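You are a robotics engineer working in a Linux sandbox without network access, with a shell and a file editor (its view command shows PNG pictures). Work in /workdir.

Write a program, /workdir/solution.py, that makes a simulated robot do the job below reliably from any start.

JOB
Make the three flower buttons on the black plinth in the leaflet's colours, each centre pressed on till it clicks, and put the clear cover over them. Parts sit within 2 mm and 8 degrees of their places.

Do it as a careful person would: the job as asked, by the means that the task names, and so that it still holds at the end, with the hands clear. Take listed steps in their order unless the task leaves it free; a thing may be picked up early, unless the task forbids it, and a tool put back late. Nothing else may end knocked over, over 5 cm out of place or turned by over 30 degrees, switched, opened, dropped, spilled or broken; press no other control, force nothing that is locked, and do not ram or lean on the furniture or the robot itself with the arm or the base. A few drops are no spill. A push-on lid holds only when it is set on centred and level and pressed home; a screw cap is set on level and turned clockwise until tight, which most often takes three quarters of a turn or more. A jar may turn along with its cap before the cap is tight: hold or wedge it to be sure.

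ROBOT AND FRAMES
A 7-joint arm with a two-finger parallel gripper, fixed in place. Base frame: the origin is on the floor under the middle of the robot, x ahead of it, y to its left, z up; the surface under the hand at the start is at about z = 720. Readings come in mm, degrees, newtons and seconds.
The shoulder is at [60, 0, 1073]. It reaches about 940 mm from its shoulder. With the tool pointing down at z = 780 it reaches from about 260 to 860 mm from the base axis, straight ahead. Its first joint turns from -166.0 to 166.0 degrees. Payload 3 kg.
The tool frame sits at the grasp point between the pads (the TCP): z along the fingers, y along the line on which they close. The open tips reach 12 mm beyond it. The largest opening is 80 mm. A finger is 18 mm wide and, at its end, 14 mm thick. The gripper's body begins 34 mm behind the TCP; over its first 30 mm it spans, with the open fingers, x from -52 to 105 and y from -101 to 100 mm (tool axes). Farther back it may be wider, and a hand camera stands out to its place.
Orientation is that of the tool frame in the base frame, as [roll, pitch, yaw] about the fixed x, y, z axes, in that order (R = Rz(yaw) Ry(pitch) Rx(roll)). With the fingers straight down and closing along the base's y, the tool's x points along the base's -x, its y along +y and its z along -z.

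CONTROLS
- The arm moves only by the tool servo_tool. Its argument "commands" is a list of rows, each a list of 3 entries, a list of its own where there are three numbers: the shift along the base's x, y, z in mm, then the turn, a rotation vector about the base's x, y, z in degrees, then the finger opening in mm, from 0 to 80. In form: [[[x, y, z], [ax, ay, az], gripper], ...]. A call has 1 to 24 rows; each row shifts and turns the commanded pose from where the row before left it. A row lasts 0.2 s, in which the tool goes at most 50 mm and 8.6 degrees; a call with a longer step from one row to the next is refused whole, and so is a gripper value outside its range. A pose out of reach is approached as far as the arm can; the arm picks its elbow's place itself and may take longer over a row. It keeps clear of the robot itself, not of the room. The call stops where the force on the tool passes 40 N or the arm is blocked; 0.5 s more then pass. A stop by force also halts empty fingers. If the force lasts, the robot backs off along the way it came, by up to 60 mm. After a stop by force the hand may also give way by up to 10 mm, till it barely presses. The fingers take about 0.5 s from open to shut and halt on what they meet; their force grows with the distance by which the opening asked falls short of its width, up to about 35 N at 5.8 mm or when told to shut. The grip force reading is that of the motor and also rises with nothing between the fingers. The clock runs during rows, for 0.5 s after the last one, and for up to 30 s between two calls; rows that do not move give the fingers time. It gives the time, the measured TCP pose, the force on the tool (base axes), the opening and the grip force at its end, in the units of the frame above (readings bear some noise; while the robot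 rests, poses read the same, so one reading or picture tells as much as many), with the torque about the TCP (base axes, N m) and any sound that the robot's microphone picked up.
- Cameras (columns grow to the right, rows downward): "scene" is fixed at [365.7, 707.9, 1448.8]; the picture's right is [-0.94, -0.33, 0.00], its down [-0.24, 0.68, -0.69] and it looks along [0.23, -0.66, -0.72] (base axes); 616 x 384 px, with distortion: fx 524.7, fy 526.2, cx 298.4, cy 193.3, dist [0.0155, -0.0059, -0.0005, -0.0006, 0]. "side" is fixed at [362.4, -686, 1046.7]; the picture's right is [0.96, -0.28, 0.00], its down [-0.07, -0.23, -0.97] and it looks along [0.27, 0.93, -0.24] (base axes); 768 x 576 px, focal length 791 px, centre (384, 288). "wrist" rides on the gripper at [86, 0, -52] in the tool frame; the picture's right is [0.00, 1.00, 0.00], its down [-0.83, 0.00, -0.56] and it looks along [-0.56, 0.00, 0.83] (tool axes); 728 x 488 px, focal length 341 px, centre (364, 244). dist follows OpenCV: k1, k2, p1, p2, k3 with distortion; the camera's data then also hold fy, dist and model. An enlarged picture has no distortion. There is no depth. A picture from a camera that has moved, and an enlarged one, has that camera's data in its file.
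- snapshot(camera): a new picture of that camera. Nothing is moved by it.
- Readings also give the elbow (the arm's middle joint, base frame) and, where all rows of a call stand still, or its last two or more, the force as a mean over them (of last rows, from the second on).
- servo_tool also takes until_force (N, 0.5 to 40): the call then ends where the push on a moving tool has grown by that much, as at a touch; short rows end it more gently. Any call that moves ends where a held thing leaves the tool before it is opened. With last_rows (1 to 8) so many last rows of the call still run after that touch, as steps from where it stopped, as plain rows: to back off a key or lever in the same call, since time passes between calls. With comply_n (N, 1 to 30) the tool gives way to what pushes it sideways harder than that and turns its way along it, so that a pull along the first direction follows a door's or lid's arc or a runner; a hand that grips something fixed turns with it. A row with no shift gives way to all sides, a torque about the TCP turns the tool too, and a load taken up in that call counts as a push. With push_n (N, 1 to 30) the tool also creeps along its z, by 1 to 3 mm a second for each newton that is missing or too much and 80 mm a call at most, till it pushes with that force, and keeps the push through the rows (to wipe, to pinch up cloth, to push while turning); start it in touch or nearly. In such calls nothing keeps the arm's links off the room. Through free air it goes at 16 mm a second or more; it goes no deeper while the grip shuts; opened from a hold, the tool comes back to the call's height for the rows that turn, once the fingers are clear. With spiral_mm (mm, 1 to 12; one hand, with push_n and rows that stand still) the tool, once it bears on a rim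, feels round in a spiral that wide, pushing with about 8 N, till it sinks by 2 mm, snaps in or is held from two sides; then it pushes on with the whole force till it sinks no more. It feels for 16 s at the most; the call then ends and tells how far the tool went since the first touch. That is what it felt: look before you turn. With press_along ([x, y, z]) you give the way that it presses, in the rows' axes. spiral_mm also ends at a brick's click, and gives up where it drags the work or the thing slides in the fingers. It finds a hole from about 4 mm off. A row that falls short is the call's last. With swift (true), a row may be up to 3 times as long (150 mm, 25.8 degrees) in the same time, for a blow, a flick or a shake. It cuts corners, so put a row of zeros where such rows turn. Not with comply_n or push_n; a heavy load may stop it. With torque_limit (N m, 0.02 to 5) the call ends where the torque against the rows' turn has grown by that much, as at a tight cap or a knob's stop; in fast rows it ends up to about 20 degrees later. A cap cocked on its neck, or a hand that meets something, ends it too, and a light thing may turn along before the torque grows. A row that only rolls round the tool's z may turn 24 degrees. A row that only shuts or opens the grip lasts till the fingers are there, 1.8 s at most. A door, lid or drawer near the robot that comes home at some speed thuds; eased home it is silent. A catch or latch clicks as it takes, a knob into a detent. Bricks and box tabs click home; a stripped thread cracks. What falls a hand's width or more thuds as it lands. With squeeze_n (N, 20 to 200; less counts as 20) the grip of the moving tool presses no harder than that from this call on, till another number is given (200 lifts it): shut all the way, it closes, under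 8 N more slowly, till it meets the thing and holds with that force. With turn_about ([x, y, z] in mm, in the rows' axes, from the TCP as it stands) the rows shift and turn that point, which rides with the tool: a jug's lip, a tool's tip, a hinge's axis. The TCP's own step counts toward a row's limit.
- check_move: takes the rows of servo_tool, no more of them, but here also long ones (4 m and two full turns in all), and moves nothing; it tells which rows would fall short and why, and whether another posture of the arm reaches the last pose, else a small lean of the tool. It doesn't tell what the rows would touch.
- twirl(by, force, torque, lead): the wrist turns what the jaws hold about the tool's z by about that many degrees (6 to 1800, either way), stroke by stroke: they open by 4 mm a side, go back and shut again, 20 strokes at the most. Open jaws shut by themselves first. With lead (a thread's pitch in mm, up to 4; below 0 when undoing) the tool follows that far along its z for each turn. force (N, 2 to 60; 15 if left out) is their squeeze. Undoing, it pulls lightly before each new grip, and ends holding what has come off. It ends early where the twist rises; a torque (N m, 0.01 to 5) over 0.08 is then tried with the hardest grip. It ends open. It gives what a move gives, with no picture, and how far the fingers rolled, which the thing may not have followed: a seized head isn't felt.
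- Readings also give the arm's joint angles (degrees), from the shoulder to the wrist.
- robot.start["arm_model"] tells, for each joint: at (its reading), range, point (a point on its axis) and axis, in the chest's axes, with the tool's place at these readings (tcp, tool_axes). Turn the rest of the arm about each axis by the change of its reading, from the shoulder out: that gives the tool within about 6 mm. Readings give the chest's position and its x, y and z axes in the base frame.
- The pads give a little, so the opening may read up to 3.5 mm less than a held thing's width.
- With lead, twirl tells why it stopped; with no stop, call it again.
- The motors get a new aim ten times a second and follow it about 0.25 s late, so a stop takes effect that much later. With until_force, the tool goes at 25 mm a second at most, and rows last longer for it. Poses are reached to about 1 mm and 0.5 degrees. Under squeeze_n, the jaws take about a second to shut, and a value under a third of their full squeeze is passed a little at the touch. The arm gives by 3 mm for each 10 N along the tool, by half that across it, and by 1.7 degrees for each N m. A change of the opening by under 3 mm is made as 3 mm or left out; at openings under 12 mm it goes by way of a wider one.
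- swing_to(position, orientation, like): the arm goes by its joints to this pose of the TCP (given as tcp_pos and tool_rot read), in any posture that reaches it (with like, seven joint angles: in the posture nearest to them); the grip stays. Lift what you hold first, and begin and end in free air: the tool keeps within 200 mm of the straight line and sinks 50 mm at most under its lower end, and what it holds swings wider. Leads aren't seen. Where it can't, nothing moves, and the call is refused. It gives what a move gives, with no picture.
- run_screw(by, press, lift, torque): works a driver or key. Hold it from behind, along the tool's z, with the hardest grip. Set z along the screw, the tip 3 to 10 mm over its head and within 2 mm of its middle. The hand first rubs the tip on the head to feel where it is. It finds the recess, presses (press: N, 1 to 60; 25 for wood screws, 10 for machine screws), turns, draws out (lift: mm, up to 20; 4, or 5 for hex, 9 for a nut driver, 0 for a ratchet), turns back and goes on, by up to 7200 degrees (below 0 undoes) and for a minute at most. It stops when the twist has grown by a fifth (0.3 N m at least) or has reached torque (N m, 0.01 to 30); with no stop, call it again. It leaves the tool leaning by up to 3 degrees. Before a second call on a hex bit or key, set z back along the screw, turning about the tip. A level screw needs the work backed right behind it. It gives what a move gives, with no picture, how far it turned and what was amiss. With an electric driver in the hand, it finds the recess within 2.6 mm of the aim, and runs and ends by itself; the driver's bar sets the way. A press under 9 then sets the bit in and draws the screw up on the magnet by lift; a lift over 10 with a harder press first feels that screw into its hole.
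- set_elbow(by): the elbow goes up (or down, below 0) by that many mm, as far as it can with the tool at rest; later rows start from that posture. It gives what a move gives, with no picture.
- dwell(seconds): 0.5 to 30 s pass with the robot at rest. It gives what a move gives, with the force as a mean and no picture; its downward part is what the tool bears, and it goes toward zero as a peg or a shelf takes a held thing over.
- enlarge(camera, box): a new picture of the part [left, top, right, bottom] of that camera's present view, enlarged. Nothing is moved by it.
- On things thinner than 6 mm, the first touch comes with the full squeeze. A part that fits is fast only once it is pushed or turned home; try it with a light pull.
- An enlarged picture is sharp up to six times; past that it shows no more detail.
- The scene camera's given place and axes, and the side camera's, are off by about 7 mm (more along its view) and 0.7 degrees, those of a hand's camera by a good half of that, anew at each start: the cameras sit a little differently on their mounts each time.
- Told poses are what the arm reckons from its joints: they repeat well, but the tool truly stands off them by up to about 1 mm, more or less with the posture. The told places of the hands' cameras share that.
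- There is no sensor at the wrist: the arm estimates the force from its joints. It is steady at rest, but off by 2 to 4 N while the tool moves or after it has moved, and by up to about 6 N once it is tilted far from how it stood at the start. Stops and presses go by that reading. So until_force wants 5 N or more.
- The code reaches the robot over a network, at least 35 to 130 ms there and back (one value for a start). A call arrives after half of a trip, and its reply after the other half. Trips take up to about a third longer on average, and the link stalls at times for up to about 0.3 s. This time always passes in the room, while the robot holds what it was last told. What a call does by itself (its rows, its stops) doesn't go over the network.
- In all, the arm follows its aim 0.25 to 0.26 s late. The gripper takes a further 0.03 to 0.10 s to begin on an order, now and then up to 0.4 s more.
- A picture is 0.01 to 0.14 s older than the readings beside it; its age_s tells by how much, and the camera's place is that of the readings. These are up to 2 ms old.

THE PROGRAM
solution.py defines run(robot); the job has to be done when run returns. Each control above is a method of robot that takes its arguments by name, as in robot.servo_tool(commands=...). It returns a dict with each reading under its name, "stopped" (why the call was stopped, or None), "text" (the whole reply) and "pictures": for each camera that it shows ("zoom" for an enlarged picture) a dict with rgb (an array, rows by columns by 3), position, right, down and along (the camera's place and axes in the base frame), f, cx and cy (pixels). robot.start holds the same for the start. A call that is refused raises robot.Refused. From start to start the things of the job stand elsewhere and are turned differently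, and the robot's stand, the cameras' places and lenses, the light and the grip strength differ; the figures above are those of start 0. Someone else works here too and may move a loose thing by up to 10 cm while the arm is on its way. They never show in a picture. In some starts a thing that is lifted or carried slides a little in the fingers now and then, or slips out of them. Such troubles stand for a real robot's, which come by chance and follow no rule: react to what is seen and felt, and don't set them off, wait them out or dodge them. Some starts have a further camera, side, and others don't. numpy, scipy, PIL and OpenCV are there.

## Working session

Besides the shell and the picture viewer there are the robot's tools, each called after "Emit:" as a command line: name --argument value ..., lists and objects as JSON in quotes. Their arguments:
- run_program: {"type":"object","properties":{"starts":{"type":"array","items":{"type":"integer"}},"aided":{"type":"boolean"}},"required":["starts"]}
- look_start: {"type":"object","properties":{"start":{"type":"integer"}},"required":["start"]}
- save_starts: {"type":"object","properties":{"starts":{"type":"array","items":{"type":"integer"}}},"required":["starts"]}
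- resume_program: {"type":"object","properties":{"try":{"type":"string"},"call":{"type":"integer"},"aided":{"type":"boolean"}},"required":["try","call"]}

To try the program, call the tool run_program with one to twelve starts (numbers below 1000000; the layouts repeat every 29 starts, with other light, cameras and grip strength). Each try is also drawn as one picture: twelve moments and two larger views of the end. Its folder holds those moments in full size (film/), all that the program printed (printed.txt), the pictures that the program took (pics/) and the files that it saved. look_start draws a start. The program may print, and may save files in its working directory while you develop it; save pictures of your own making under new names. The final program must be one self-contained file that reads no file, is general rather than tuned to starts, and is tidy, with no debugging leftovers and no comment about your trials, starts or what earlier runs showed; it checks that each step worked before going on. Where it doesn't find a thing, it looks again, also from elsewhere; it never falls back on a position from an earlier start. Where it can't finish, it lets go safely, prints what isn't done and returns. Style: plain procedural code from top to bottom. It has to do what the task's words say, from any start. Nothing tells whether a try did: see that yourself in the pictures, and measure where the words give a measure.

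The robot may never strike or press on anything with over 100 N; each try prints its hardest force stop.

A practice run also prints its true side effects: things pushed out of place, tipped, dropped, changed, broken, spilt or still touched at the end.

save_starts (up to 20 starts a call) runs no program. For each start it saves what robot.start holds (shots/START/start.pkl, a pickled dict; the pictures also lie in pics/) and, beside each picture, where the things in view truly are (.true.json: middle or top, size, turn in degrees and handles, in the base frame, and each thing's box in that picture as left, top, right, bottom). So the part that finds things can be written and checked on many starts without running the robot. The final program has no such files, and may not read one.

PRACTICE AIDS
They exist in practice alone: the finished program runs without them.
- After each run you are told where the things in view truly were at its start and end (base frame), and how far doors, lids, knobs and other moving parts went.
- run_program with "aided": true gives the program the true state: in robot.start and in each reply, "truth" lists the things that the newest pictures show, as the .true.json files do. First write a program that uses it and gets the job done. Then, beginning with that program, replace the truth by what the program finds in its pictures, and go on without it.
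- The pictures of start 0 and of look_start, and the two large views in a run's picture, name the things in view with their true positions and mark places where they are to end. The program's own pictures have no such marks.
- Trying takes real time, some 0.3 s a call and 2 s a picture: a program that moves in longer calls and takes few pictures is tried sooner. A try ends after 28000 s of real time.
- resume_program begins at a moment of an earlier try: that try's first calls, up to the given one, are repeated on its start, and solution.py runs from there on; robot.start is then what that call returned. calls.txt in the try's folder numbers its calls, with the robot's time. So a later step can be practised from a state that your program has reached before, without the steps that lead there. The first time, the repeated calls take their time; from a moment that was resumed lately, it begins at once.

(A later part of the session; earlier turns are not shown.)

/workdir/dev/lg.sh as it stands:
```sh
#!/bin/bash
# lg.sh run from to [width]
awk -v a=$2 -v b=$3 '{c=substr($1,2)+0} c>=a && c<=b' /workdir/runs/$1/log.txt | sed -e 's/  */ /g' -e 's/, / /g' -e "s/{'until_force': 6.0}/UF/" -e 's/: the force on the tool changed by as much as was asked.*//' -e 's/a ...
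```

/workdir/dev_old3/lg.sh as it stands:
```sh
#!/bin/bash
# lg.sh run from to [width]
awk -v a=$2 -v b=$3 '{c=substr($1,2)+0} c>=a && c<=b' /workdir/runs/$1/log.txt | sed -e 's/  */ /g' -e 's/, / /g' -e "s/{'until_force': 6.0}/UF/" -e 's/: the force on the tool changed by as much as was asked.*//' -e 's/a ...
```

```bash
cd /workdir/dev && ./lg.sh 044_start74 140 345 150 | cut -c1-150 | awk 'NR%1==0' | head -230
```

```text
[140 208s] s2 g0 [672.7 17.5 774.4] [178.4 1.1 -113.6] F [-0.5 -1.4 0.8] o 38.4 J [-23 42 25 110 -26 35 -49]
[141 210s] s2 g0 [671.2 18.1 774.0] [178.3 0.4 -113.6] F [0.6 -0.7 0.2] o 38.4 J [-23 42 24 110 -26 35 -48]
[142 210s] s2 g0 [672.1 18.1 774.2] [178.4 1.0 -114.1] F [-1.1 -1.8 -0.2] o 38.4 J [-23 42 24 110 -26 35 -48]
[143 213s] s11 UF g0 [672.2 17.5 759.7] [178.6 0.8 -113.8] F [-0.1 -0.8 0.5] o 38.4 J [-22 44 23 109 -27 34 -48]
[143 213s] INSERT large True off [ 0.25 -0.21 -0.28] F [-0.1 -0.8 0.5]
[144 215s] s3 g47 [672.2 17.5 759.7] [178.6 0.8 -113.8] F [-0.1 -0.7 0.6] o 46.6 J [-22 44 23 109 -27 34 -48]
[145 216s] s6 g47 [672.0 17.5 791.2] [178.6 0.8 -113.8] F [0.2 -1.0 -0.7] o 46.6 J [-24 40 25 111 -25 36 -49]
[146 216s] sits_right large 0.99 [670.84 17.06 751. ] yaw -95.5 tilt 0.7 | tool [ 0.82 0.3 40.22] yaw -18.2 tilt 178.0 pic 146
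[146 216s] PLACE large green 2 True
[147 219s] s11 g80 [806.8 242.8 828.5] [-179.8 -0.2 -163.1] F [-0.2 -1.3 -2.3] o 79.9 J [10 64 15 54 -15 63 7]
[148 219s] looks_right small 0.98 [764.7 230.06 742.2 ] yaw 72.9 tilt 0.4 | tool [43.43 0.44 86.35] yaw 124.0 tilt 179.6 pic 148
[148 219s] plan small [764.7 230.06 742.21] yaw 72.8 tilt 0.1 [306. 0. 0.] gap 17.4 reach 55.4 clutter 0.0
[149 221s] s5 g38 [765.2 228.8 783.4] [180.0 -0.3 -161.2] F [-1.3 -1.5 -0.1] o 38.6 J [7 58 15 74 -16 51 7]
[150 221s] grasp small 0.98 [765.09 229.84 742.06] yaw 72.9 tilt 0.1 | tool [-0.47 1.06 41.51] yaw 125.9 tilt 179.9 pic 150
[151 224s] s10 UF g38 [764.9 229.5 752.1] [-180.0 0.2 -161.2] F [0.1 0.9 0.0] o 38.6 J [8 61 14 72 -17 48 7]
[152 226s] s3 g0 [765.0 229.5 752.1] [-180.0 0.2 -161.2] F [0.0 0.8 0.0] o 27.1 J [8 61 14 72 -17 48 7]
[152 226s] PICK small white [0.14 0.85 9.77] yaw 126.0 tilt 180.0
[153 227s] s3 g0 [764.8 229.5 763.2] [-180.0 0.1 -161.2] F [-1.1 -0.6 -2.2] o 27.1 J [8 60 14 73 -16 49 7]
[154 228s] s2 g0 [765.0 229.3 794.5] [-180.0 0.2 -161.2] F [-1.4 -0.1 -0.8] o 27.1 J [7 56 15 75 -16 51 7]
[155 232s] s15 g0 [682.3 128.7 792.6] [179.8 0.2 -77.6] F [-0.3 -0.7 -0.6] o 27.1 J [-17 44 30 105 -33 40 -70]
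[156 232s] see_plinth seats 0.99 [676.14 72.28 746.17] yaw -95.0 tilt 0.0 | tool [53.05 18.31 46.22] yaw 17.4 tilt 179.8 pic 156
[156 232s] z 746.2 746.6
[156 232s] turns {0: 1 1: 0}
[157 232s] see_seat post 0.81 [681.18 127.25 749.56] yaw -94.9 tilt 0.0 | tool [ 0.44 1.66 42.91] yaw 17.4 tilt 179.8 pic 157
[158 232s] see_held small 0.87 [0.54 0.78 9.66] yaw 126.3 tilt 179.3 | tool [0.54 0.78 9.66] yaw 126.3 tilt 179.3 pic 158
[158 232s] HELD small [0.15 0.75 9.94] yaw 126.3 tilt 179.5
[159 234s] s2 g0 [682.3 127.6 775.2] [-179.7 0.2 -76.5] F [0.4 -1.2 -0.2] o 0.0 J [-17 46 29 105 -35 38 -70] !! stopped in row 2: the held thing left 
[159 234s] NOTE LOST [('small' 'white' 0)] [681.65 127.32 765.26]
[159 234s] INSERT small False off [ 0.47 0.07 11.2 ] F [ 0.4 -1.2 -0.2]
[160 235s] s5 g0 [682.2 127.3 793.0] [-179.7 0.2 -76.5] F [-0.6 -1.8 -0.5] o 0.0 J [-18 44 31 106 -33 39 -71]
[161 237s] s3 g35 [682.3 127.4 793.2] [-179.7 0.2 -76.5] F [-0.7 -1.7 -0.5] o 35.0 J [-18 44 31 106 -33 39 -71]
[162 238s] s4 g35 [681.9 127.4 825.2] [-179.7 0.2 -76.5] F [0.2 -0.8 -0.3] o 35.0 J [-19 40 33 107 -31 42 -72]
[162 238s] NOTE LEAVE small [681.65 127.32 765.26] yaw 0.0 tilt 0.0 TRUE [([729.0 6.0 721.0] -169.0 0)]
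[162 238s] PLACE small white 0 False
[163 244s] s24 g80 [665.4 146.9 926.2] [179.9 0.1 130.7] F [0.0 0.5 -1.0] o 79.7 J [5 23 9 110 -5 47 66]
[165 248s] s17 g80 [665.7 107.7 927.9] [-179.6 0.0 -129.7] F [0.3 -1.4 -1.1] o 79.7 J [-13 23 25 112 -13 47 -31]
[167 252s] s17 g80 [703.0 114.8 926.2] [179.6 -0.3 -29.1] F [-0.9 0.1 -1.5] o 79.7 J [-25 34 40 102 -27 54 -124]
[169 269s] s24 g80 [669.5 78.4 839.1] [-179.7 0.1 156.1] F [0.0 -0.9 0.0] o 79.7 J [2 30 5 113 -5 37 35]
[170 271s] s7 g80 [664.3 72.4 825.6] [-179.8 0.1 127.3] F [-2.0 -1.3 -0.8] o 79.7 J [6 31 1 114 -1 35 60]
[172 275s] s17 g80 [663.9 103.3 826.5] [179.9 0.0 -132.1] F [-1.1 -0.6 0.2] o 79.7 J [-10 34 20 113 -18 37 -26]
[174 279s] s17 g80 [633.2 99.0 827.1] [179.9 -0.1 -32.4] F [-0.7 -0.6 -0.7] o 79.7 J [-29 35 39 118 -36 38 -114]
[175 279s] looks_right small 0.47 [653.4 100.96 744.15] yaw 78.4 tilt 71.7 | tool [29.85 8.26 81.32] yaw 48.9 tilt 108.4 pic 171
[175 279s] looks_right small 0.76 [653.01 102.45 744.15] yaw 78.4 tilt 71.5 | tool [ 7.53 7.65 82.39] yaw 149.6 tilt 108.6 pic 173
[175 279s] looks_right small 0.13 [653.24 100.71 744.15] yaw 79.2 tilt 71.2 | tool [ 14.71 -12.81 82.86] yaw -111.6 tilt 108.7 pic 175
[176 291s] s24 g80 [664.6 101.5 814.9] [179.8 0.1 152.2] F [-0.3 -0.1 -0.3] o 79.7 J [4 33 6 113 -5 34 41]
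[177 293s] s6 g80 [668.6 101.9 813.5] [179.9 0.0 130.4] F [-0.5 -1.0 -1.1] o 79.7 J [8 34 1 112 -1 34 60]
[179 297s] s17 g80 [668.1 132.5 813.2] [180.0 0.1 -129.9] F [0.6 -1.7 -0.5] o 79.7 J [-8 37 21 110 -21 37 -24]
[181 301s] s17 g80 [637.3 128.6 813.4] [-179.8 -0.1 -29.7] F [-0.1 -1.4 -0.8] o 79.7 J [-26 39 38 116 -38 38 -113]
[182 301s] looks_right small 0.22 [662.53 102.44 744.86] yaw 28.7 tilt 0.1 | tool [ 4.47 -5.01 68.67] yaw 101.6 tilt 179.8 pic 178
[182 301s] looks_right small 0.13 [663.74 104.93 744.86] yaw 28.7 tilt 0.0 | tool [ 23.8 -14.13 68.32] yaw -158.6 tilt 179.9 pic 180
[182 301s] looks_right small 0.11 [662.53 103.45 744.86] yaw 28.7 tilt 0.0 | tool [32.9 9.38 68.33] yaw -58.5 tilt 179.8 pic 182
[183 314s] s24 g80 [656.4 44.5 820.3] [180.0 0.2 153.7] F [0.3 1.0 -1.5] o 79.7 J [-1 30 6 116 -5 33 34]
[184 316s] s7 g80 [660.4 29.8 821.2] [179.8 0.1 124.3] F [1.2 0.0 -1.9] o 79.7 J [3 31 0 116 0 33 58]
[186 320s] s17 g80 [661.0 61.4 821.1] [-179.6 0.1 -135.9] F [-1.8 -1.6 -0.9] o 79.7 J [-14 33 19 115 -19 35 -26]
[188 324s] s17 g80 [631.5 58.3 821.2] [179.8 -0.2 -35.8] F [1.0 -0.4 -0.7] o 79.7 J [-33 35 38 120 -37 37 -114]
[189 324s] looks_right small 0.48 [649.87 58.47 741.57] yaw 60.7 tilt 70.6 | tool [29.69 6.54 79.51] yaw 63.4 tilt 109.2 pic 185
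[189 324s] looks_right small 0.79 [650.16 59.76 741.57] yaw 59.0 tilt 68.9 | tool [ 8.44 7.58 79.61] yaw 164.7 tilt 110.8 pic 187
[189 324s] looks_right small 0.12 [650.34 58.88 741.57] yaw 59.7 tilt 69.7 | tool [ 13.02 -12.13 79.42] yaw -95.8 tilt 110.2 pic 189
[189 324s] NOTE SEARCH- small [681.65 127.32 765.26] yaw 0.0 tilt 0.0 TRUE [([729.0 6.0 721.0] -169.0 0)]
[190 335s] s24 g80 [421.4 -266.8 959.7] [-179.9 0.4 167.5] F [0.9 0.7 -1.5] o 79.7 J [-57 -8 21 145 4 42 -27]
[192 338s] s9 g80 [424.7 -70.8 960.5] [179.8 -0.2 160.6] F [-0.6 -1.9 -0.3] o 79.7 J [-45 -25 36 158 21 45 -7]
[194 340s] s11 g80 [458.1 200.9 959.3] [-179.9 0.0 -176.2] F [-0.6 -1.6 -1.5] o 79.7 J [-33 -15 61 145 19 44 9]
[196 343s] s10 g80 [660.2 262.1 929.6] [-179.8 0.0 -173.6] F [-0.8 -2.0 -0.6] o 79.7 J [-18 38 49 100 -34 57 37]
[198 346s] s10 g80 [717.9 58.1 930.5] [179.6 0.1 -165.6] F [0.2 -1.6 1.0] o 79.7 J [-35 38 47 99 -32 57 10]
[200 349s] s10 g80 [703.1 -154.4 930.5] [-179.9 0.0 157.9] F [1.0 -0.6 -0.8] o 79.7 J [-48 35 40 99 -27 55 25]
[202 351s] s10 g80 [612.5 -358.2 929.4] [-179.8 -0.2 164.5] F [-0.4 0.7 0.7] o 79.7 J [-65 34 38 100 -25 55 -2]
[203 351s] SURVEY plinth [676.26 72.19 746.56] yaw -94.9 tilt 0.0 True [('sw' 755 -260) ('sy' 618 262) ('sr' 692 246) ('c' 846 -75) ('c' 648 -180) ('c
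[204 367s] s10 g80 [796.7 -273.8 828.4] [179.9 0.1 161.2] F [-0.1 -0.1 -1.3] o 79.7 J [-36 67 29 53 -30 65 9]
[205 367s] looks_right small 0.22 [ 752.21 -256.37 743.32] yaw 9.8 tilt 0.0 | tool [48.62 2.03 85.06] yaw 151.4 tilt 179.8 pic 205
[205 367s] NOTE INSP-small
[206 370s] s12 g80 [749.8 -235.8 927.8] [-179.8 0.0 100.9] F [0.5 -0.7 -2.3] o 79.7 J [-37 44 25 79 -19 62 70]
[208 375s] s17 g80 [731.5 -269.8 926.5] [179.6 -0.1 -159.2] F [0.6 -0.3 -1.0] o 79.7 J [-52 48 41 80 -33 65 -26]
[210 379s] s17 g80 [767.9 -280.5 926.1] [-179.9 0.3 -58.9] F [0.0 -1.7 0.2] o 79.7 J [-51 61 53 64 -46 75 -125]
[212 396s] s24 g80 [756.1 -278.8 840.3] [-179.9 -0.1 123.1] F [-0.2 -0.8 0.6] o 79.7 J [-39 56 26 72 -25 58 47]
[213 398s] s6 g80 [754.5 -278.0 828.8] [-179.8 -0.2 101.1] F [1.4 -1.6 1.1] o 79.7 J [-38 56 23 72 -23 56 68]
[215 402s] s17 g80 [770.1 -250.0 830.1] [179.9 0.0 -158.8] F [-0.3 -1.7 -1.5] o 79.7 J [-43 61 37 70 -37 61 -24]
[217 406s] s17 g80 [740.2 -240.3 830.5] [-179.8 -0.2 -59.2] F [0.5 -1.4 1.0] o 79.7 J [-55 62 51 80 -51 61 -116]
[218 406s] looks_right small 0.36 [ 750.58 -257.27 751.07] yaw 46.5 tilt 0.0 | tool [21.01 -0.47 77.72] yaw 54.6 tilt 179.8 pic 214
[218 406s] looks_right small 0.37 [ 750.31 -257.49 751.06] yaw 46.4 tilt 0.1 | tool [20.99 0.19 79.1 ] yaw 154.8 tilt 179.9 pic 216
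[218 406s] looks_right small 0.43 [ 750.52 -257.18 751.06] yaw 46.5 tilt 0.1 | tool [18.45 -0.02 79.78] yaw -105.6 tilt 179.7 pic 218
[219 418s] s24 g80 [738.3 -278.3 839.6] [179.7 0.0 122.6] F [-0.2 -0.1 -0.2] o 79.7 J [-41 52 26 79 -25 54 47]
[220 420s] s6 g80 [737.9 -283.3 841.4] [179.7 0.0 100.6] F [1.5 -0.5 -1.7] o 79.7 J [-40 52 23 78 -22 54 68]
[222 424s] s17 g80 [751.7 -258.1 841.1] [-179.7 0.0 -160.0] F [0.9 -0.5 -1.1] o 79.7 J [-47 58 38 76 -38 59 -22]
[224 428s] s17 g80 [724.1 -248.2 842.6] [179.9 0.0 -59.9] F [-0.6 -1.3 -1.1] o 79.7 J [-59 60 53 84 -52 62 -115]
[225 428s] looks_right small 0.23 [ 746.39 -255.97 751.6 ] yaw 61.8 tilt 0.1 | tool [25.3 11.94 89.46] yaw 38.7 tilt 179.6 pic 221
[225 428s] looks_right small 0.22 [ 747.21 -256.55 751.6 ] yaw 61.9 tilt 0.0 | tool [ 3.61 3.67 89.68] yaw 138.1 tilt 179.8 pic 223
[225 428s] looks_right small 0.22 [ 746.6 -256.96 751.6 ] yaw 62.0 tilt 0.1 | tool [ 17.7 -15.72 91.07] yaw -121.9 tilt 179.8 pic 225
[226 441s] s24 g80 [718.5 -267.9 811.2] [-179.9 0.1 122.4] F [-0.3 -0.7 -0.8] o 79.7 J [-42 51 25 85 -26 49 50]
[227 442s] s6 g80 [718.3 -270.1 807.9] [-179.9 0.0 100.7] F [0.2 -1.5 -1.1] o 79.7 J [-39 51 21 85 -22 48 69]
[229 447s] s17 g80 [733.9 -242.9 807.2] [180.0 0.2 -159.4] F [0.2 -1.4 -2.0] o 79.7 J [-48 57 38 83 -39 54 -21]
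[231 451s] s17 g80 [704.3 -233.5 807.9] [179.8 -0.2 -59.5] F [-1.9 -1.6 -1.3] o 79.7 J [-61 60 51 90 -54 57 -112]
[232 451s] looks_right small 0.31 [ 703.82 -242.22 738.44] yaw 49.5 tilt 73.5 | tool [29.83 -9.95 69.26] yaw 51.2 tilt 106.5 pic 228
[232 451s] looks_right small 0.39 [ 703.09 -243.9 738.43] yaw 49.6 tilt 73.7 | tool [29.45 10.28 68.68] yaw 150.9 tilt 106.1 pic 230
[232 451s] looks_right small 0.13 [ 702.05 -242.19 738.44] yaw 49.2 tilt 73.3 | tool [ 4.83 6.06 69.53] yaw -108.8 tilt 106.6 pic 232
[232 451s] NOTE SEARCH- small [ 754.96 -259.83 743.3 ] yaw 51.3 tilt 0.1 TRUE [([729.0 6.0 721.0] -169.0 0)]
[233 463s] s23 g80 [420.3 -209.3 990.1] [180.0 0.1 154.0] F [-0.1 -0.2 -0.3] o 79.7 J [-89 -30 59 148 32 54 -28]
[235 466s] s9 g80 [468.7 -36.2 989.7] [-179.7 0.1 175.4] F [0.0 -1.8 0.6] o 79.7 J [-69 -37 63 148 39 57 -30]
[237 468s] s9 g80 [442.9 158.1 989.7] [179.7 0.0 -160.4] F [-0.1 -1.6 -1.0] o 79.7 J [-47 -42 68 146 45 62 -31]
[239 471s] s10 g80 [664.5 185.8 960.3] [-179.9 -0.1 -164.4] F [-0.7 -1.4 -1.9] o 79.7 J [-107 -44 113 104 44 64 -26]
[241 473s] s7 g80 [482.2 134.7 1000.0] [-180.0 0.1 -164.4] F [0.6 -0.5 -2.1] o 79.7 J [-56 -38 70 141 41 61 -29]
[242 476s] swing_to [481.6 135.2 1000.1] [16.3 -12.5 1.4 144.0 0.6 48.5 1.7] None
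[243 479s] s12 g80 [687.7 -53.6 959.1] [-179.8 -0.2 175.6] F [-0.9 -1.6 -0.6] o 79.7 J [3 21 -9 107 4 52 -3]
[245 482s] s10 g80 [628.3 -284.4 960.6] [-179.8 0.1 155.9] F [-0.2 -1.4 -1.3] o 79.7 J [-11 22 -17 106 8 53 -8]
[246 482s] SURVEY plinth [676.26 72.19 746.56] yaw -94.9 tilt 0.0 True [('sw' 758 -259) ('sy' 620 263) ('sr' 694 247) ('c' 851 -75) ('c' 807 -153) ('c
[247 498s] s12 g80 [795.9 -225.8 828.2] [-180.0 -0.2 -139.2] F [-1.2 -1.3 -1.2] o 79.7 J [-16 58 -2 63 2 58 -59]
[248 498s] looks_right small 0.27 [ 753.58 -256.86 742.91] yaw 50.3 tilt 0.0 | tool [51.68 4.3 85.45] yaw 170.5 tilt 179.8 pic 248
[248 498s] NOTE INSP-small
[249 503s] s19 g80 [752.8 -233.9 927.3] [179.6 0.3 101.1] F [-1.5 -0.5 -0.7] o 79.7 J [0 44 -25 79 20 61 50]
[251 507s] s17 g80 [734.1 -267.5 927.2] [-179.9 0.0 -158.8] F [0.3 -1.1 -1.0] o 79.7 J [-16 40 -8 81 6 59 -46]
[253 511s] s17 g80 [770.4 -280.3 926.8] [-179.7 -0.3 -58.6] F [-0.5 -1.7 -1.5] o 79.7 J [-28 49 10 66 -8 65 -139]
[255 528s] s24 g80 [756.2 -277.4 840.0] [179.6 0.1 122.9] F [-0.5 -0.7 -0.8] o 79.7 J [-8 54 -20 73 20 56 26]
[256 530s] s6 g80 [754.1 -277.8 829.5] [179.9 0.1 101.0] F [-0.6 -1.5 -0.3] o 79.7 J [-5 56 -24 73 24 56 46]
[258 534s] s17 g80 [769.7 -249.3 831.7] [179.9 0.1 -159.0] F [-0.2 -1.5 -0.3] o 79.7 J [-15 54 -6 72 6 55 -43]
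[260 538s] s17 g80 [742.0 -240.6 829.8] [180.0 -0.2 -59.0] F [0.8 -2.2 -0.7] o 79.7 J [-28 48 11 83 -11 50 -135]
[261 538s] looks_right small 0.33 [ 751.14 -257.71 750.89] yaw 45.4 tilt 0.1 | tool [20.33 -0.57 78.79] yaw 55.7 tilt 179.8 pic 257
[261 538s] looks_right small 0.39 [ 750.88 -257.72 750.89] yaw 45.2 tilt 0.0 | tool [20.75 -0.83 80.71] yaw 155.8 tilt 179.9 pic 259
[261 538s] looks_right small 0.37 [ 750.76 -257.9 750.88] yaw 45.4 tilt 0.1 | tool [17.56 1.32 78.73] yaw -104.4 tilt 179.9 pic 261
[262 550s] s24 g80 [739.5 -279.0 841.7] [-180.0 0.1 122.3] F [0.3 -0.1 -1.9] o 79.7 J [-6 51 -22 78 21 54 25]
[263 552s] s6 g80 [739.2 -284.4 843.6] [179.9 0.2 100.3] F [-0.2 0.4 -1.2] o 79.7 J [-4 52 -25 78 24 55 45]
[265 556s] s17 g80 [753.3 -257.5 842.1] [-179.9 -0.2 -159.6] F [-1.7 -2.8 -0.4] o 79.7 J [-15 50 -7 77 6 53 -44]
[267 560s] s17 g80 [725.0 -246.3 842.0] [179.9 0.0 -59.8] F [0.0 -1.7 -1.6] o 79.7 J [-29 45 10 87 -10 49 -135]
[268 560s] looks_right small 0.23 [ 748.67 -258.89 752.95] yaw 52.9 tilt 22.0 | tool [23.57 12.68 90.65] yaw 47.5 tilt 158.0 pic 264
[268 560s] looks_right small 0.42 [ 748.6 -258.09 752.95] yaw 53.1 tilt 21.9 | tool [ 4.02 1.12 89.06] yaw 147.2 tilt 157.9 pic 266
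[268 560s] looks_right small 0.29 [ 750.15 -258.56 752.95] yaw 53.0 tilt 22.0 | tool [ 22.03 -15.77 88.89] yaw -112.8 tilt 157.9 pic 268
[269 572s] s24 g80 [765.7 -249.3 811.0] [-179.9 0.2 124.7] F [-0.5 -2.0 -0.4] o 79.7 J [-6 57 -20 72 20 54 26]
[270 574s] s6 g80 [771.0 -248.9 807.1] [-179.9 0.0 103.3] F [-0.4 -0.3 -1.4] o 79.7 J [-4 59 -23 70 24 56 47]
[272 578s] s17 g80 [786.4 -221.3 807.1] [-179.7 0.2 -156.8] F [-0.8 -3.0 -2.0] o 79.7 J [-12 58 -7 68 7 54 -43]
[274 582s] s17 g80 [756.8 -212.2 806.7] [179.8 -0.1 -56.3] F [-0.1 0.0 -1.3] o 79.7 J [-26 52 12 80 -12 49 -134]
[275 582s] looks_right small 0.14 [ 776.38 -226.16 732.73] yaw 45.8 tilt 66.9 | tool [20.97 9.68 74.29] yaw 57.5 tilt 113.1 pic 271
[275 582s] looks_right small 0.31 [ 774.46 -225.2 732.73] yaw 46.1 tilt 67.2 | tool [12.61 1.88 73.93] yaw 156.1 tilt 112.8 pic 273
[275 582s] looks_right small 0.39 [ 775.21 -225.06 732.73] yaw 45.8 tilt 67.2 | tool [19.32 -8.65 73.54] yaw -102.3 tilt 113.1 pic 275
[275 582s] NOTE SEARCH- small [ 758.1 -258.55 742.93] yaw 29.0 tilt 0.1 TRUE [([729.0 6.0 721.0] -169.0 0)]
[276 593s] s22 g80 [422.1 -267.6 960.5] [180.0 0.2 167.5] F [0.2 -0.7 -1.4] o 79.7 J [-25 -7 -12 145 -2 42 -22]
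[278 596s] s9 g80 [424.1 -70.6 960.5] [179.8 0.1 160.9] F [-0.8 -1.6 -2.0] o 79.7 J [-14 -21 4 159 2 42 6]
[280 599s] s11 g80 [458.1 201.2 959.4] [-179.9 -0.3 -176.5] F [-0.3 -1.7 -1.8] o 79.7 J [4 -8 23 145 5 42 20]
[282 601s] s10 g80 [660.2 261.2 929.8] [-179.9 0.1 -173.5] F [-0.6 -0.1 -0.3] o 79.7 J [6 28 19 102 -12 51 24]
[284 604s] s10 g80 [717.6 58.0 930.2] [179.9 0.2 -165.3] F [-1.2 -0.4 -0.8] o 79.7 J [-9 29 16 101 -10 52 -4]
[286 607s] s10 g80 [704.0 -154.0 930.2] [179.8 -0.3 157.6] F [0.1 -0.4 0.1] o 79.7 J [-20 29 7 100 -4 52 11]
[288 610s] s10 g80 [611.4 -359.1 929.6] [180.0 0.1 164.5] F [0.0 -0.9 -0.2] o 79.7 J [-35 28 2 102 -2 51 -17]
[289 610s] SURVEY plinth [676.26 72.19 746.56] yaw -94.9 tilt 0.0 True [('sw' 721 -3) ('sy' 618 262) ('sr' 692 246) ('c' 846 -75) ('c' 810 -154) ('c' 
[290 626s] s15 g80 [771.4 -4.3 826.4] [-179.9 0.0 179.7] F [-0.3 -1.0 -1.3] o 79.7 J [-8 47 10 86 -10 48 5]
[291 626s] looks_right small 0.25 [722.11 4.82 741.75] yaw 51.8 tilt 0.0 | tool [49.33 8.92 84.7 ] yaw 127.9 tilt 179.9 pic 291
[291 626s] NOTE INSP-small
[292 629s] s11 g80 [708.9 19.2 927.5] [180.0 0.2 120.0] F [-0.5 -3.3 -2.1] o 79.7 J [2 26 0 104 0 50 62]
[294 633s] s17 g80 [702.2 -19.1 927.4] [-179.7 -0.2 -140.4] F [0.4 0.6 -1.6] o 79.7 J [-16 26 16 105 -10 50 -35]
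[296 637s] s17 g80 [740.1 -19.1 927.8] [179.6 -0.2 -40.4] F [0.2 -0.9 0.0] o 79.7 J [-28 36 31 94 -22 56 -128]
[298 652s] s24 g80 [741.8 -11.4 812.8] [-179.8 0.1 142.4] F [-0.1 0.0 -0.7] o 79.7 J [1 43 -2 95 2 42 36]
[299 654s] s6 g80 [742.5 -10.9 797.8] [-179.8 0.1 120.6] F [-1.1 -1.5 -0.8] o 79.7 J [5 45 -6 94 6 41 55]
[301 658s] s17 g80 [747.0 18.8 799.6] [-180.0 -0.1 -139.8] F [0.3 -1.9 -1.2] o 79.7 J [-9 46 12 93 -13 43 -31]
[303 662s] s17 g80 [715.8 19.1 798.0] [-179.8 -0.1 -39.3] F [0.5 -0.6 -0.9] o 79.7 J [-27 46 31 100 -34 43 -119]
[304 662s] looks_right small 0.95 [731.25 5.25 719.81] yaw 46.7 tilt 0.7 | tool [19.78 -1.91 78.07] yaw 73.9 tilt 179.4 pic 300
[304 662s] looks_right small 0.91 [730.95 5.05 719.81] yaw 46.9 tilt 0.8 | tool [20.9 0.12 79.97] yaw 173.4 tilt 179.1 pic 302
[304 662s] looks_right small 0.97 [731.42 5.1 719.81] yaw 46.8 tilt 0.5 | tool [19.4 0.96 78.06] yaw -86.1 tilt 179.3 pic 304
[304 662s] shading 0.025050479918718338
[304 662s] NOTE SEARCH+ small [731.32 5.14 719.8 ] yaw 46.8 tilt 0.2 TRUE [([729.0 6.0 721.0] -169.0 0)]
[304 662s] plan small [731.32 5.14 719.8 ] yaw 46.8 tilt 0.2 [306. 0. 0.] gap 2.3 reach 119.2 clutter 0.3
[305 674s] s23 g38 [732.0 4.9 760.8] [179.7 0.0 172.6] F [-0.2 -0.7 -1.7] o 38.4 J [-3 47 3 96 -3 37 10]
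[306 674s] grasp small 0.55 [731.55 4.97 719.78] yaw 46.8 tilt 0.2 | tool [ 0.5 -0.25 41.17] yaw 125.8 tilt 179.6 pic 306
[307 675s] s2 g38 [731.1 4.1 761.5] [-179.7 -0.3 172.6] F [-0.5 -0.8 -1.2] o 38.4 J [-2 47 3 96 -4 37 10]
[308 678s] s10 UF g38 [731.1 4.3 731.7] [179.9 -0.4 173.1] F [-2.0 -1.7 2.8] o 38.4 J [-2 51 3 94 -4 35 10]
[309 679s] s2 g38 [730.8 4.2 759.0] [179.7 -0.1 172.6] F [-1.0 -1.7 -1.3] o 38.4 J [-3 48 3 96 -3 36 10]
[309 679s] PICK small white None
[310 680s] s2 g38 [731.1 4.4 793.8] [179.7 -0.1 172.6] F [-1.5 -2.1 -1.6] o 38.4 J [-3 43 3 98 -3 39 10]
[311 682s] s10 g80 [718.9 26.7 927.2] [-179.7 -0.1 120.5] F [0.6 -1.7 -1.5] o 79.7 J [8 28 -7 101 4 51 59]
[313 686s] s17 g80 [712.1 -11.2 926.9] [-180.0 0.1 -139.6] F [0.6 -0.7 -1.5] o 79.7 J [-9 27 9 103 -5 50 -38]
[315 691s] s17 g80 [751.1 -11.5 927.1] [179.9 -0.2 -39.7] F [-1.1 -0.6 -1.3] o 79.7 J [-21 36 24 92 -17 56 -131]
[317 707s] s24 g80 [744.6 -11.4 813.9] [179.9 0.0 142.7] F [0.1 -1.4 -1.4] o 79.7 J [6 43 -8 94 9 43 31]
[318 709s] s6 g80 [743.5 -11.5 800.4] [-179.9 0.2 120.6] F [-1.1 -0.3 -0.3] o 79.7 J [10 45 -12 94 13 42 51]
[320 713s] s17 g80 [745.3 19.5 799.0] [179.9 -0.1 -139.5] F [0.1 -1.5 -1.1] o 79.7 J [-4 45 7 93 -7 42 -35]
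[322 717s] s17 g80 [716.8 17.6 798.5] [-179.8 -0.1 -39.6] F [-1.2 -1.1 -1.3] o 79.7 J [-22 44 25 101 -27 41 -122]
[323 717s] looks_right small 0.95 [731.54 5.06 719.74] yaw 46.5 tilt 2.2 | tool [20.63 -2.52 80.53] yaw 74.1 tilt 177.9 pic 319
[323 717s] looks_right small 0.89 [731.04 5.1 719.73] yaw 46.9 tilt 2.1 | tool [19.87 -1.62 79.15] yaw 173.6 tilt 178.0 pic 321
[323 717s] looks_right small 0.96 [731.32 5.17 719.74] yaw 46.8 tilt 1.7 | tool [17.82 0.6 78.63] yaw -86.4 tilt 178.1 pic 323
[323 717s] shading 0.013280868530273438
[323 717s] NOTE SEARCH+ small [731.3 5.16 719.73] yaw 46.8 tilt 2.2 TRUE [([729.0 6.0 721.0] -169.0 0)]
[324 728s] s18 g0 [731.7 5.9 765.7] [179.8 0.2 -149.9] F [-1.2 -1.0 -1.1] o 0.0 J [-4 47 4 96 -5 37 -27]
[325 731s] s16 UF g0 [732.3 4.4 734.8] [179.8 0.2 -149.8] F [-0.7 -1.6 -0.4] o 0.0 J [-4 51 4 94 -5 35 -27] !! stopped in row 13
[326 735s] s15 {'push_n': 6.0 'press_along': [0.0 0.0 -1.0]} g0 [753.9 -33.9 734.4] [180.0 0.1 -150.2] F [-2.4 1.7 6.5] o 0.0 J [-6 54 4 88 -5 38 -30]
[327 736s] s3 g0 [753.8 -34.2 763.6] [-179.9 0.0 -150.2] F [-0.3 -2.0 -1.8] o 0.0 J [-6 50 4 89 -5 40 -30]
[327 736s] NOTE DRAG small [731.3 5.16 719.73] yaw 46.8 tilt 2.2 TRUE [([748.0 -22.0 721.0] -169.0 0)]
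[328 737s] s2 g0 [753.6 -34.1 793.6] [-179.9 0.0 -150.2] F [-0.4 -0.9 -0.9] o 0.0 J [-7 47 4 91 -5 42 -30]
[329 741s] s15 g80 [718.9 26.7 927.8] [179.8 0.1 120.7] F [-0.9 -2.2 -1.1] o 79.9 J [13 28 -12 101 7 51 57]
[331 745s] s17 g80 [712.0 -10.5 925.7] [-179.6 -0.1 -139.7] F [-1.5 -0.6 -0.9] o 79.9 J [-4 27 4 103 -3 50 -40]
[333 749s] s17 g80 [751.3 -10.6 927.0] [179.7 -0.2 -39.8] F [-0.1 -1.6 -0.1] o 79.9 J [-17 35 20 92 -14 56 -133]
[335 765s] s24 g80 [758.6 -36.9 814.8] [-180.0 0.3 140.7] F [-0.3 -1.8 -0.7] o 79.9 J [7 46 -12 90 12 45 30]
[336 767s] s6 g80 [759.6 -40.5 800.7] [-179.9 0.2 118.4] F [-1.8 -1.7 -0.3] o 79.9 J [10 48 -16 89 17 45 49]
[338 771s] s17 g80 [766.2 -9.3 799.0] [-179.9 -0.2 -142.0] F [0.0 -1.3 -2.1] o 79.9 J [-3 48 3 87 -4 45 -37]
[340 775s] s17 g80 [735.5 -9.7 799.0] [179.9 -0.2 -41.7] F [0.1 -2.5 -0.7] o 79.9 J [-19 46 20 96 -22 42 -126]
[341 775s] looks_right small 0.96 [750.29 -22.65 719.77] yaw 46.6 tilt 0.7 | tool [20.62 -0.39 80.59] yaw 71.8 tilt 179.5 pic 337
[341 775s] looks_right small 0.94 [749.49 -23.01 719.77] yaw 46.6 tilt 0.7 | tool [20.9 -0. 79.24] yaw 171.4 tilt 179.0 pic 339
[341 775s] looks_right small 0.97 [750.18 -23.19 719.77] yaw 46.6 tilt 0.7 | tool [17.94 0.01 79.29] yaw -88.2 tilt 179.0 pic 341
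[341 775s] shading 0.015423615463078022
[341 775s] NOTE SEARCH+ small [750.11 -23.06 719.75] yaw 46.7 tilt 0.2 TRUE [([748.0 -22.0 721.0] -169.0 0)]
[341 775s] plan small [750.11 -23.06 719.75] yaw 46.7 tilt 0.2 [234. 10. 0.] gap 2.9 reach 92.9 clutter 0.0
[342 787s] s24 g38 [747.2 -21.5 794.4] [174.4 -5.6 144.4] F [1.3 -1.5 -0.3] o 38.6 J [2 47 -6 91 18 46 21]
[343 790s] s9 g38 [750.4 -24.4 761.2] [-179.9 -10.0 100.9] F [-1.7 -0.2 -1.0] o 38.6 J [6 52 -12 87 27 47 58]
[344 790s] grasp small 0.97 [749.92 -22.7 720.13] yaw 46.6 tilt 0.1 | tool [-5.31 -0.98 40.45] yaw 54.8 tilt 170.0 pic 344
[345 791s] s2 g38 [749.8 -24.9 761.7] [-179.9 -10.0 100.4] F [0.4 -1.8 -0.1] o 38.6 J [6 52 -12 87 27 47 59]
```

```bash
cd /workdir/dev && sed -n 288,322p p5_job.py; ls /workdir/runs/044_start74; ls /workdir/runs/044_start74/pics | wc -l
```

```text
def leave(thing, pose):
    """Open the hand and go up, and remember that the part lies somehow near this pose, or near where it was lost."""
    thing.update(pose=pose if holding() else shift(*state["dropped"]), fallen=True)
    state["things"].insert(0, thing)
    let_go()
    rise(HOVER, 10.0)


def set_down(thing, held, pose):
    """Put the held part down in this pose."""
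    tool = pose @ inverse(held)
    if holding() and travel(shift(z=20.0) @ tool):
        lower(tool)
    leave(thing, pose)


# ---------------------------------------------------------------- freeing a fallen part and turning it over

# At the last pitch the hand camera keeps the part off the table. Only a ring, which has to pass the upright, is let go so.
PITCHES = (0.0, 14.0, -11.0, 28.0, -22.0, 42.0, -33.0, 53.0, -52.0)


def crowding(spot, radius):
    """A cost for anything but bare table within the radius of a spot."""
    room = min(distance_to([[*spot[:2], TABLE + 10.0]], *obstacle) for obstacle in obstacles())
    return max(radius - room, 0.0) / 5.0 + 30.0 * round_about(state["clutter"], shift(*spot), 0.0, 0.3 * radius, 0.6 * radius).mean()


def drag_clear(thing):
    """Slide a part that lies too near to other things into the open, with the shut fingertips on its top."""
    points, options = apply(thing["pose"], corners_of(thing["kind"])), []
    top = points[points[:, 2] > points[:, 2].max() - 1.5].mean(0)
    for way in direction(np.arange(0.0, 360.0, 15.0)):
        cost = sum(crowding(thing["pose"][:3, 3] + distance * way, 30.0) for distance in (10.0, 25.0, 40.0, 55.0))
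        for heading, ahead in product(range(0, 360, 15), (0.0, 5.0)):
calls.txt
film
film.png
fit_0019_0_check_plinth_seats.jpg
fit_0019_1_check_plinth_seats.jpg
fit_0021_2_looks_right_back.jpg
fit_0023_3_grasp_back.jpg
fit_0030_4_see_plinth_seats.jpg
fit_0031_5_see_held_back.jpg
fit_0036_6_sits_right_back.jpg
fit_0038_7_looks_right_back.jpg
fit_0040_8_grasp_back.jpg
fit_0048_9_see_plinth_seats.jpg
fit_0049_10_see_held_back.jpg
fit_0061_11_sits_right_back.jpg
fit_0063_12_looks_right_back.jpg
fit_0065_13_grasp_back.jpg
fit_0071_14_see_plinth_seats.jpg
fit_0072_15_see_held_back.jpg
fit_0079_16_sits_right_back.jpg
fit_0081_17_looks_right_large.jpg
fit_0083_18_grasp_large.jpg
fit_0089_19_see_plinth_seats.jpg
fit_0090_20_see_seat_post.jpg
fit_0091_21_see_held_large.jpg
fit_0097_22_sits_right_large.jpg
fit_0099_23_looks_right_large.jpg
fit_0101_24_grasp_large.jpg
fit_0110_25_see_plinth_seats.jpg
fit_0111_26_see_seat_post.jpg
fit_0112_27_see_held_large.jpg
fit_0122_28_sits_right_large.jpg
fit_0124_29_looks_right_large.jpg
fit_0126_30_grasp_large.jpg
fit_0133_31_see_plinth_seats.jpg
fit_0134_32_see_seat_post.jpg
fit_0135_33_see_held_large.jpg
fit_0146_34_sits_right_large.jpg
fit_0148_35_looks_right_small.jpg
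fit_0150_36_grasp_small.jpg
fit_0156_37_see_plinth_seats.jpg
fit_0157_38_see_seat_post.jpg
fit_0158_39_see_held_small.jpg
fit_0175_40_looks_right_small.jpg
fit_0175_41_looks_right_small.jpg
fit_0175_42_looks_right_small.jpg
fit_0182_43_looks_right_small.jpg
fit_0182_44_looks_right_small.jpg
fit_0182_45_looks_right_small.jpg
fit_0189_46_looks_right_small.jpg
fit_0189_47_looks_right_small.jpg
fit_0189_48_looks_right_small.jpg
fit_0205_49_looks_right_small.jpg
fit_0218_50_looks_right_small.jpg
fit_0218_51_looks_right_small.jpg
fit_0218_52_looks_right_small.jpg
fit_0225_53_looks_right_small.jpg
fit_0225_54_looks_right_small.jpg
fit_0225_55_looks_right_small.jpg
fit_0232_56_looks_right_small.jpg
fit_0232_57_looks_right_small.jpg
fit_0232_58_looks_right_small.jpg
fit_0248_59_looks_right_small.jpg
fit_0261_60_looks_right_small.jpg
fit_0261_61_looks_right_small.jpg
fit_0261_62_looks_right_small.jpg
fit_0268_63_looks_right_small.jpg
fit_0268_64_looks_right_small.jpg
fit_0268_65_looks_right_small.jpg
fit_0275_66_looks_right_small.jpg
fit_0275_67_looks_right_small.jpg
fit_0275_68_looks_right_small.jpg
fit_0291_69_looks_right_small.jpg
fit_0304_70_looks_right_small.jpg
fit_0304_71_looks_right_small.jpg
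fit_0304_72_looks_right_small.jpg
fit_0306_73_grasp_small.jpg
fit_0323_74_looks_right_small.jpg
fit_0323_75_looks_right_small.jpg
fit_0323_76_looks_right_small.jpg
fit_0341_77_looks_right_small.jpg
fit_0341_78_looks_right_small.jpg
fit_0341_79_looks_right_small.jpg
fit_0344_80_grasp_small.jpg
fit_0361_81_looks_right_small.jpg
fit_0361_82_looks_right_small.jpg
fit_0361_83_looks_right_small.jpg
fit_0380_84_looks_right_small.jpg
fit_0380_85_looks_right_small.jpg
fit_0380_86_looks_right_small.jpg
fit_0383_87_grasp_small.jpg
fit_0392_88_see_plinth_seats.jpg
fit_0393_89_see_seat_post.jpg
fit_0394_90_see_held_small.jpg
fit_0401_91_see_plinth_seats.jpg
fit_0402_92_see_seat_post.jpg
fit_0403_93_see_held_small.jpg
fit_0411_94_see_plinth_seats.jpg
fit_0412_95_see_seat_post.jpg
fit_0413_96_see_held_small.jpg
fit_0426_97_sits_right_small.jpg
fit_0428_98_looks_right_small.jpg
fit_0430_99_grasp_small.jpg
fit_0436_100_see_plinth_seats.jpg
fit_0437_101_see_seat_post.jpg
fit_0438_102_see_held_small.jpg
fit_0445_103_see_plinth_seats.jpg
fit_0446_104_see_seat_post.jpg
fit_0447_105_see_held_small.jpg
fit_0454_106_sits_right_small.jpg
fit_0456_107_looks_right_small.jpg
fit_0458_108_grasp_small.jpg
fit_0465_109_see_plinth_seats.jpg
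fit_0466_110_see_seat_post.jpg
fit_0467_111_see_held_small.jpg
fit_0479_112_sits_right_small.jpg
fit_0481_113_see_plinth_seats.jpg
fit_0482_114_sits_right_large.jpg
fit_0495_115_looks_right_large.jpg
fit_0495_116_looks_right_large.jpg
fit_0495_117_looks_right_large.jpg
fit_0497_118_grasp_large.jpg
fit_0515_119_looks_right_large.jpg
fit_0515_120_looks_right_large.jpg
fit_0515_121_looks_right_large.jpg
fit_0517_122_see_plinth_seats.jpg
fit_0518_123_sits_right_large.jpg
fit_0519_124_sits_right_small.jpg
fit_0521_125_looks_right_centre.jpg
fit_0523_126_grasp_centre.jpg
fit_0531_127_see_plinth_seats.jpg
fit_0532_128_see_seat_post.jpg
fit_0533_129_see_held_barecentre.jpg
fit_0548_130_see_plinth_seats.jpg
fit_0549_131_sits_right_large.jpg
fit_0550_132_sits_right_small.jpg
fit_0552_133_looks_right_centre.jpg
fit_0554_134_grasp_centre.jpg
fit_0564_135_see_plinth_seats.jpg
fit_0565_136_see_seat_post.jpg
fit_0566_137_see_held_barecentre.jpg
fit_0582_138_see_plinth_seats.jpg
fit_0583_139_sits_right_large.jpg
fit_0584_140_sits_right_small.jpg
fit_0586_141_looks_right_centre.jpg
fit_0588_142_grasp_centre.jpg
fit_0595_143_see_plinth_seats.jpg
fit_0596_144_see_seat_post.jpg
fit_0597_145_see_held_barecentre.jpg
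fit_0608_146_see_plinth_seats.jpg
fit_0609_147_sits_right_large.jpg
fit_0610_148_sits_right_small.jpg
fit_0623_149_looks_right_small.jpg
fit_0623_150_looks_right_small.jpg
fit_0623_151_looks_right_small.jpg
fit_0627_152_grasp_small.jpg
fit_0653_153_looks_right_small.jpg
fit_0653_154_looks_right_small.jpg
fit_0653_155_looks_right_small.jpg
fit_0660_156_looks_right_small.jpg
fit_0660_157_looks_right_small.jpg
fit_0660_158_looks_right_small.jpg
fit_0667_159_looks_right_small.jpg
fit_0667_160_looks_right_small.jpg
fit_0667_161_looks_right_small.jpg
fit_0682_162_looks_right_small.jpg
fit_0695_163_looks_right_small.jpg
fit_0695_164_looks_right_small.jpg
fit_0695_165_looks_right_small.jpg
fit_0702_166_looks_right_small.jpg
fit_0702_167_looks_right_small.jpg
fit_0702_168_looks_right_small.jpg
fit_0709_169_looks_right_small.jpg
fit_0709_170_looks_right_small.jpg
fit_0709_171_looks_right_small.jpg
fit_0739_172_looks_right_small.jpg
fit_0753_173_looks_right_small.jpg
fit_0753_174_looks_right_small.jpg
fit_0753_175_looks_right_small.jpg
fit_0760_176_looks_right_small.jpg
fit_0760_177_looks_right_small.jpg
fit_0760_178_looks_right_small.jpg
fit_0767_179_looks_right_small.jpg
fit_0767_180_looks_right_small.jpg
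fit_0767_181_looks_right_small.jpg
fit_0783_182_looks_right_small.jpg
fit_0796_183_looks_right_small.jpg
fit_0796_184_looks_right_small.jpg
fit_0796_185_looks_right_small.jpg
fit_0803_186_looks_right_small.jpg
fit_0803_187_looks_right_small.jpg
fit_0803_188_looks_right_small.jpg
fit_0810_189_looks_right_small.jpg
fit_0810_190_looks_right_small.jpg
fit_0810_191_looks_right_small.jpg
fit_0825_192_looks_right_small.jpg
fit_0838_193_looks_right_small.jpg
fit_0838_194_looks_right_small.jpg
fit_0838_195_looks_right_small.jpg
fit_0845_196_looks_right_small.jpg
fit_0845_197_looks_right_small.jpg
fit_0845_198_looks_right_small.jpg
fit_0852_199_looks_right_small.jpg
fit_0852_200_looks_right_small.jpg
fit_0852_201_looks_right_small.jpg
fit_0881_202_looks_right_small.jpg
fit_0881_203_looks_right_small.jpg
fit_0881_204_looks_right_small.jpg
fit_0888_205_looks_right_small.jpg
fit_0888_206_looks_right_small.jpg
fit_0888_207_looks_right_small.jpg
fit_0895_208_looks_right_small.jpg
fit_0895_209_looks_right_small.jpg
fit_0895_210_looks_right_small.jpg
fit_0909_211_looks_right_small.jpg
fit_0909_212_looks_right_small.jpg
fit_0909_213_looks_right_small.jpg
fit_0916_214_looks_right_small.jpg
fit_0916_215_looks_right_small.jpg
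fit_0916_216_looks_right_small.jpg
fit_0923_217_looks_right_small.jpg
fit_0923_218_looks_right_small.jpg
fit_0923_219_looks_right_small.jpg
fit_0937_220_looks_right_small.jpg
fit_0937_221_looks_right_small.jpg
fit_0937_222_looks_right_small.jpg
fit_0944_223_looks_right_small.jpg
fit_0944_224_looks_right_small.jpg
fit_0944_225_looks_right_small.jpg
fit_0951_226_looks_right_small.jpg
fit_0951_227_looks_right_small.jpg
fit_0951_228_looks_right_small.jpg
fit_0965_229_looks_right_small.jpg
fit_0965_230_looks_right_small.jpg
fit_0965_231_looks_right_small.jpg
fit_0972_232_looks_right_small.jpg
fit_0972_233_looks_right_small.jpg
fit_0972_234_looks_right_small.jpg
fit_0979_235_looks_right_small.jpg
fit_0979_236_looks_right_small.jpg
fit_0979_237_looks_right_small.jpg
fit_0993_238_looks_right_small.jpg
fit_0993_239_looks_right_small.jpg
fit_0993_240_looks_right_small.jpg
fit_1000_241_looks_right_small.jpg
fit_1000_242_looks_right_small.jpg
fit_1000_243_looks_right_small.jpg
fit_1007_244_looks_right_small.jpg
fit_1007_245_looks_right_small.jpg
fit_1007_246_looks_right_small.jpg
fit_1021_247_looks_right_small.jpg
fit_1021_248_looks_right_small.jpg
fit_1021_249_looks_right_small.jpg
fit_1028_250_looks_right_small.jpg
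fit_1028_251_looks_right_small.jpg
fit_1028_252_looks_right_small.jpg
fit_1035_253_looks_right_small.jpg
fit_1035_254_looks_right_small.jpg
fit_1035_255_looks_right_small.jpg
fit_1049_256_looks_right_small.jpg
fit_1049_257_looks_right_small.jpg
fit_1049_258_looks_right_small.jpg
fit_1056_259_looks_right_small.jpg
fit_1056_260_looks_right_small.jpg
fit_1056_261_looks_right_small.jpg
fit_1063_262_looks_right_small.jpg
fit_1063_263_looks_right_small.jpg
fit_1063_264_looks_right_small.jpg
fit_1077_265_looks_right_small.jpg
fit_1077_266_looks_right_small.jpg
fit_1077_267_looks_right_small.jpg
fit_1084_268_looks_right_small.jpg
fit_1084_269_looks_right_small.jpg
fit_1084_270_looks_right_small.jpg
fit_1091_271_looks_right_small.jpg
fit_1091_272_looks_right_small.jpg
fit_1091_273_looks_right_small.jpg
fit_1107_274_looks_right_small.jpg
fit_1107_275_looks_right_small.jpg
fit_1107_276_looks_right_small.jpg
fit_1114_277_looks_right_small.jpg
fit_1114_278_looks_right_small.jpg
fit_1114_279_looks_right_small.jpg
fit_1121_280_looks_right_small.jpg
fit_1121_281_looks_right_small.jpg
fit_1121_282_looks_right_small.jpg
fit_1142_283_looks_right_small.jpg
fit_1142_284_looks_right_small.jpg
fit_1142_285_looks_right_small.jpg
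fit_1149_286_looks_right_small.jpg
fit_1149_287_looks_right_small.jpg
fit_1149_288_looks_right_small.jpg
fit_1156_289_looks_right_small.jpg
fit_1156_290_looks_right_small.jpg
fit_1156_291_looks_right_small.jpg
fit_1170_292_looks_right_small.jpg
fit_1170_293_looks_right_small.jpg
fit_1170_294_looks_right_small.jpg
fit_1177_295_looks_right_small.jpg
fit_1177_296_looks_right_small.jpg
fit_1177_297_looks_right_small.jpg
fit_1184_298_looks_right_small.jpg
fit_1184_299_looks_right_small.jpg
fit_1184_300_looks_right_small.jpg
log.pkl
log.txt
map_0013.jpg
map_0203.jpg
map_0246.jpg
map_0289.jpg
map_0680.jpg
map_0723.jpg
map_0737.jpg
map_0781.jpg
map_0823.jpg
map_0868.jpg
pics
printed.txt
solution.py
1042
```

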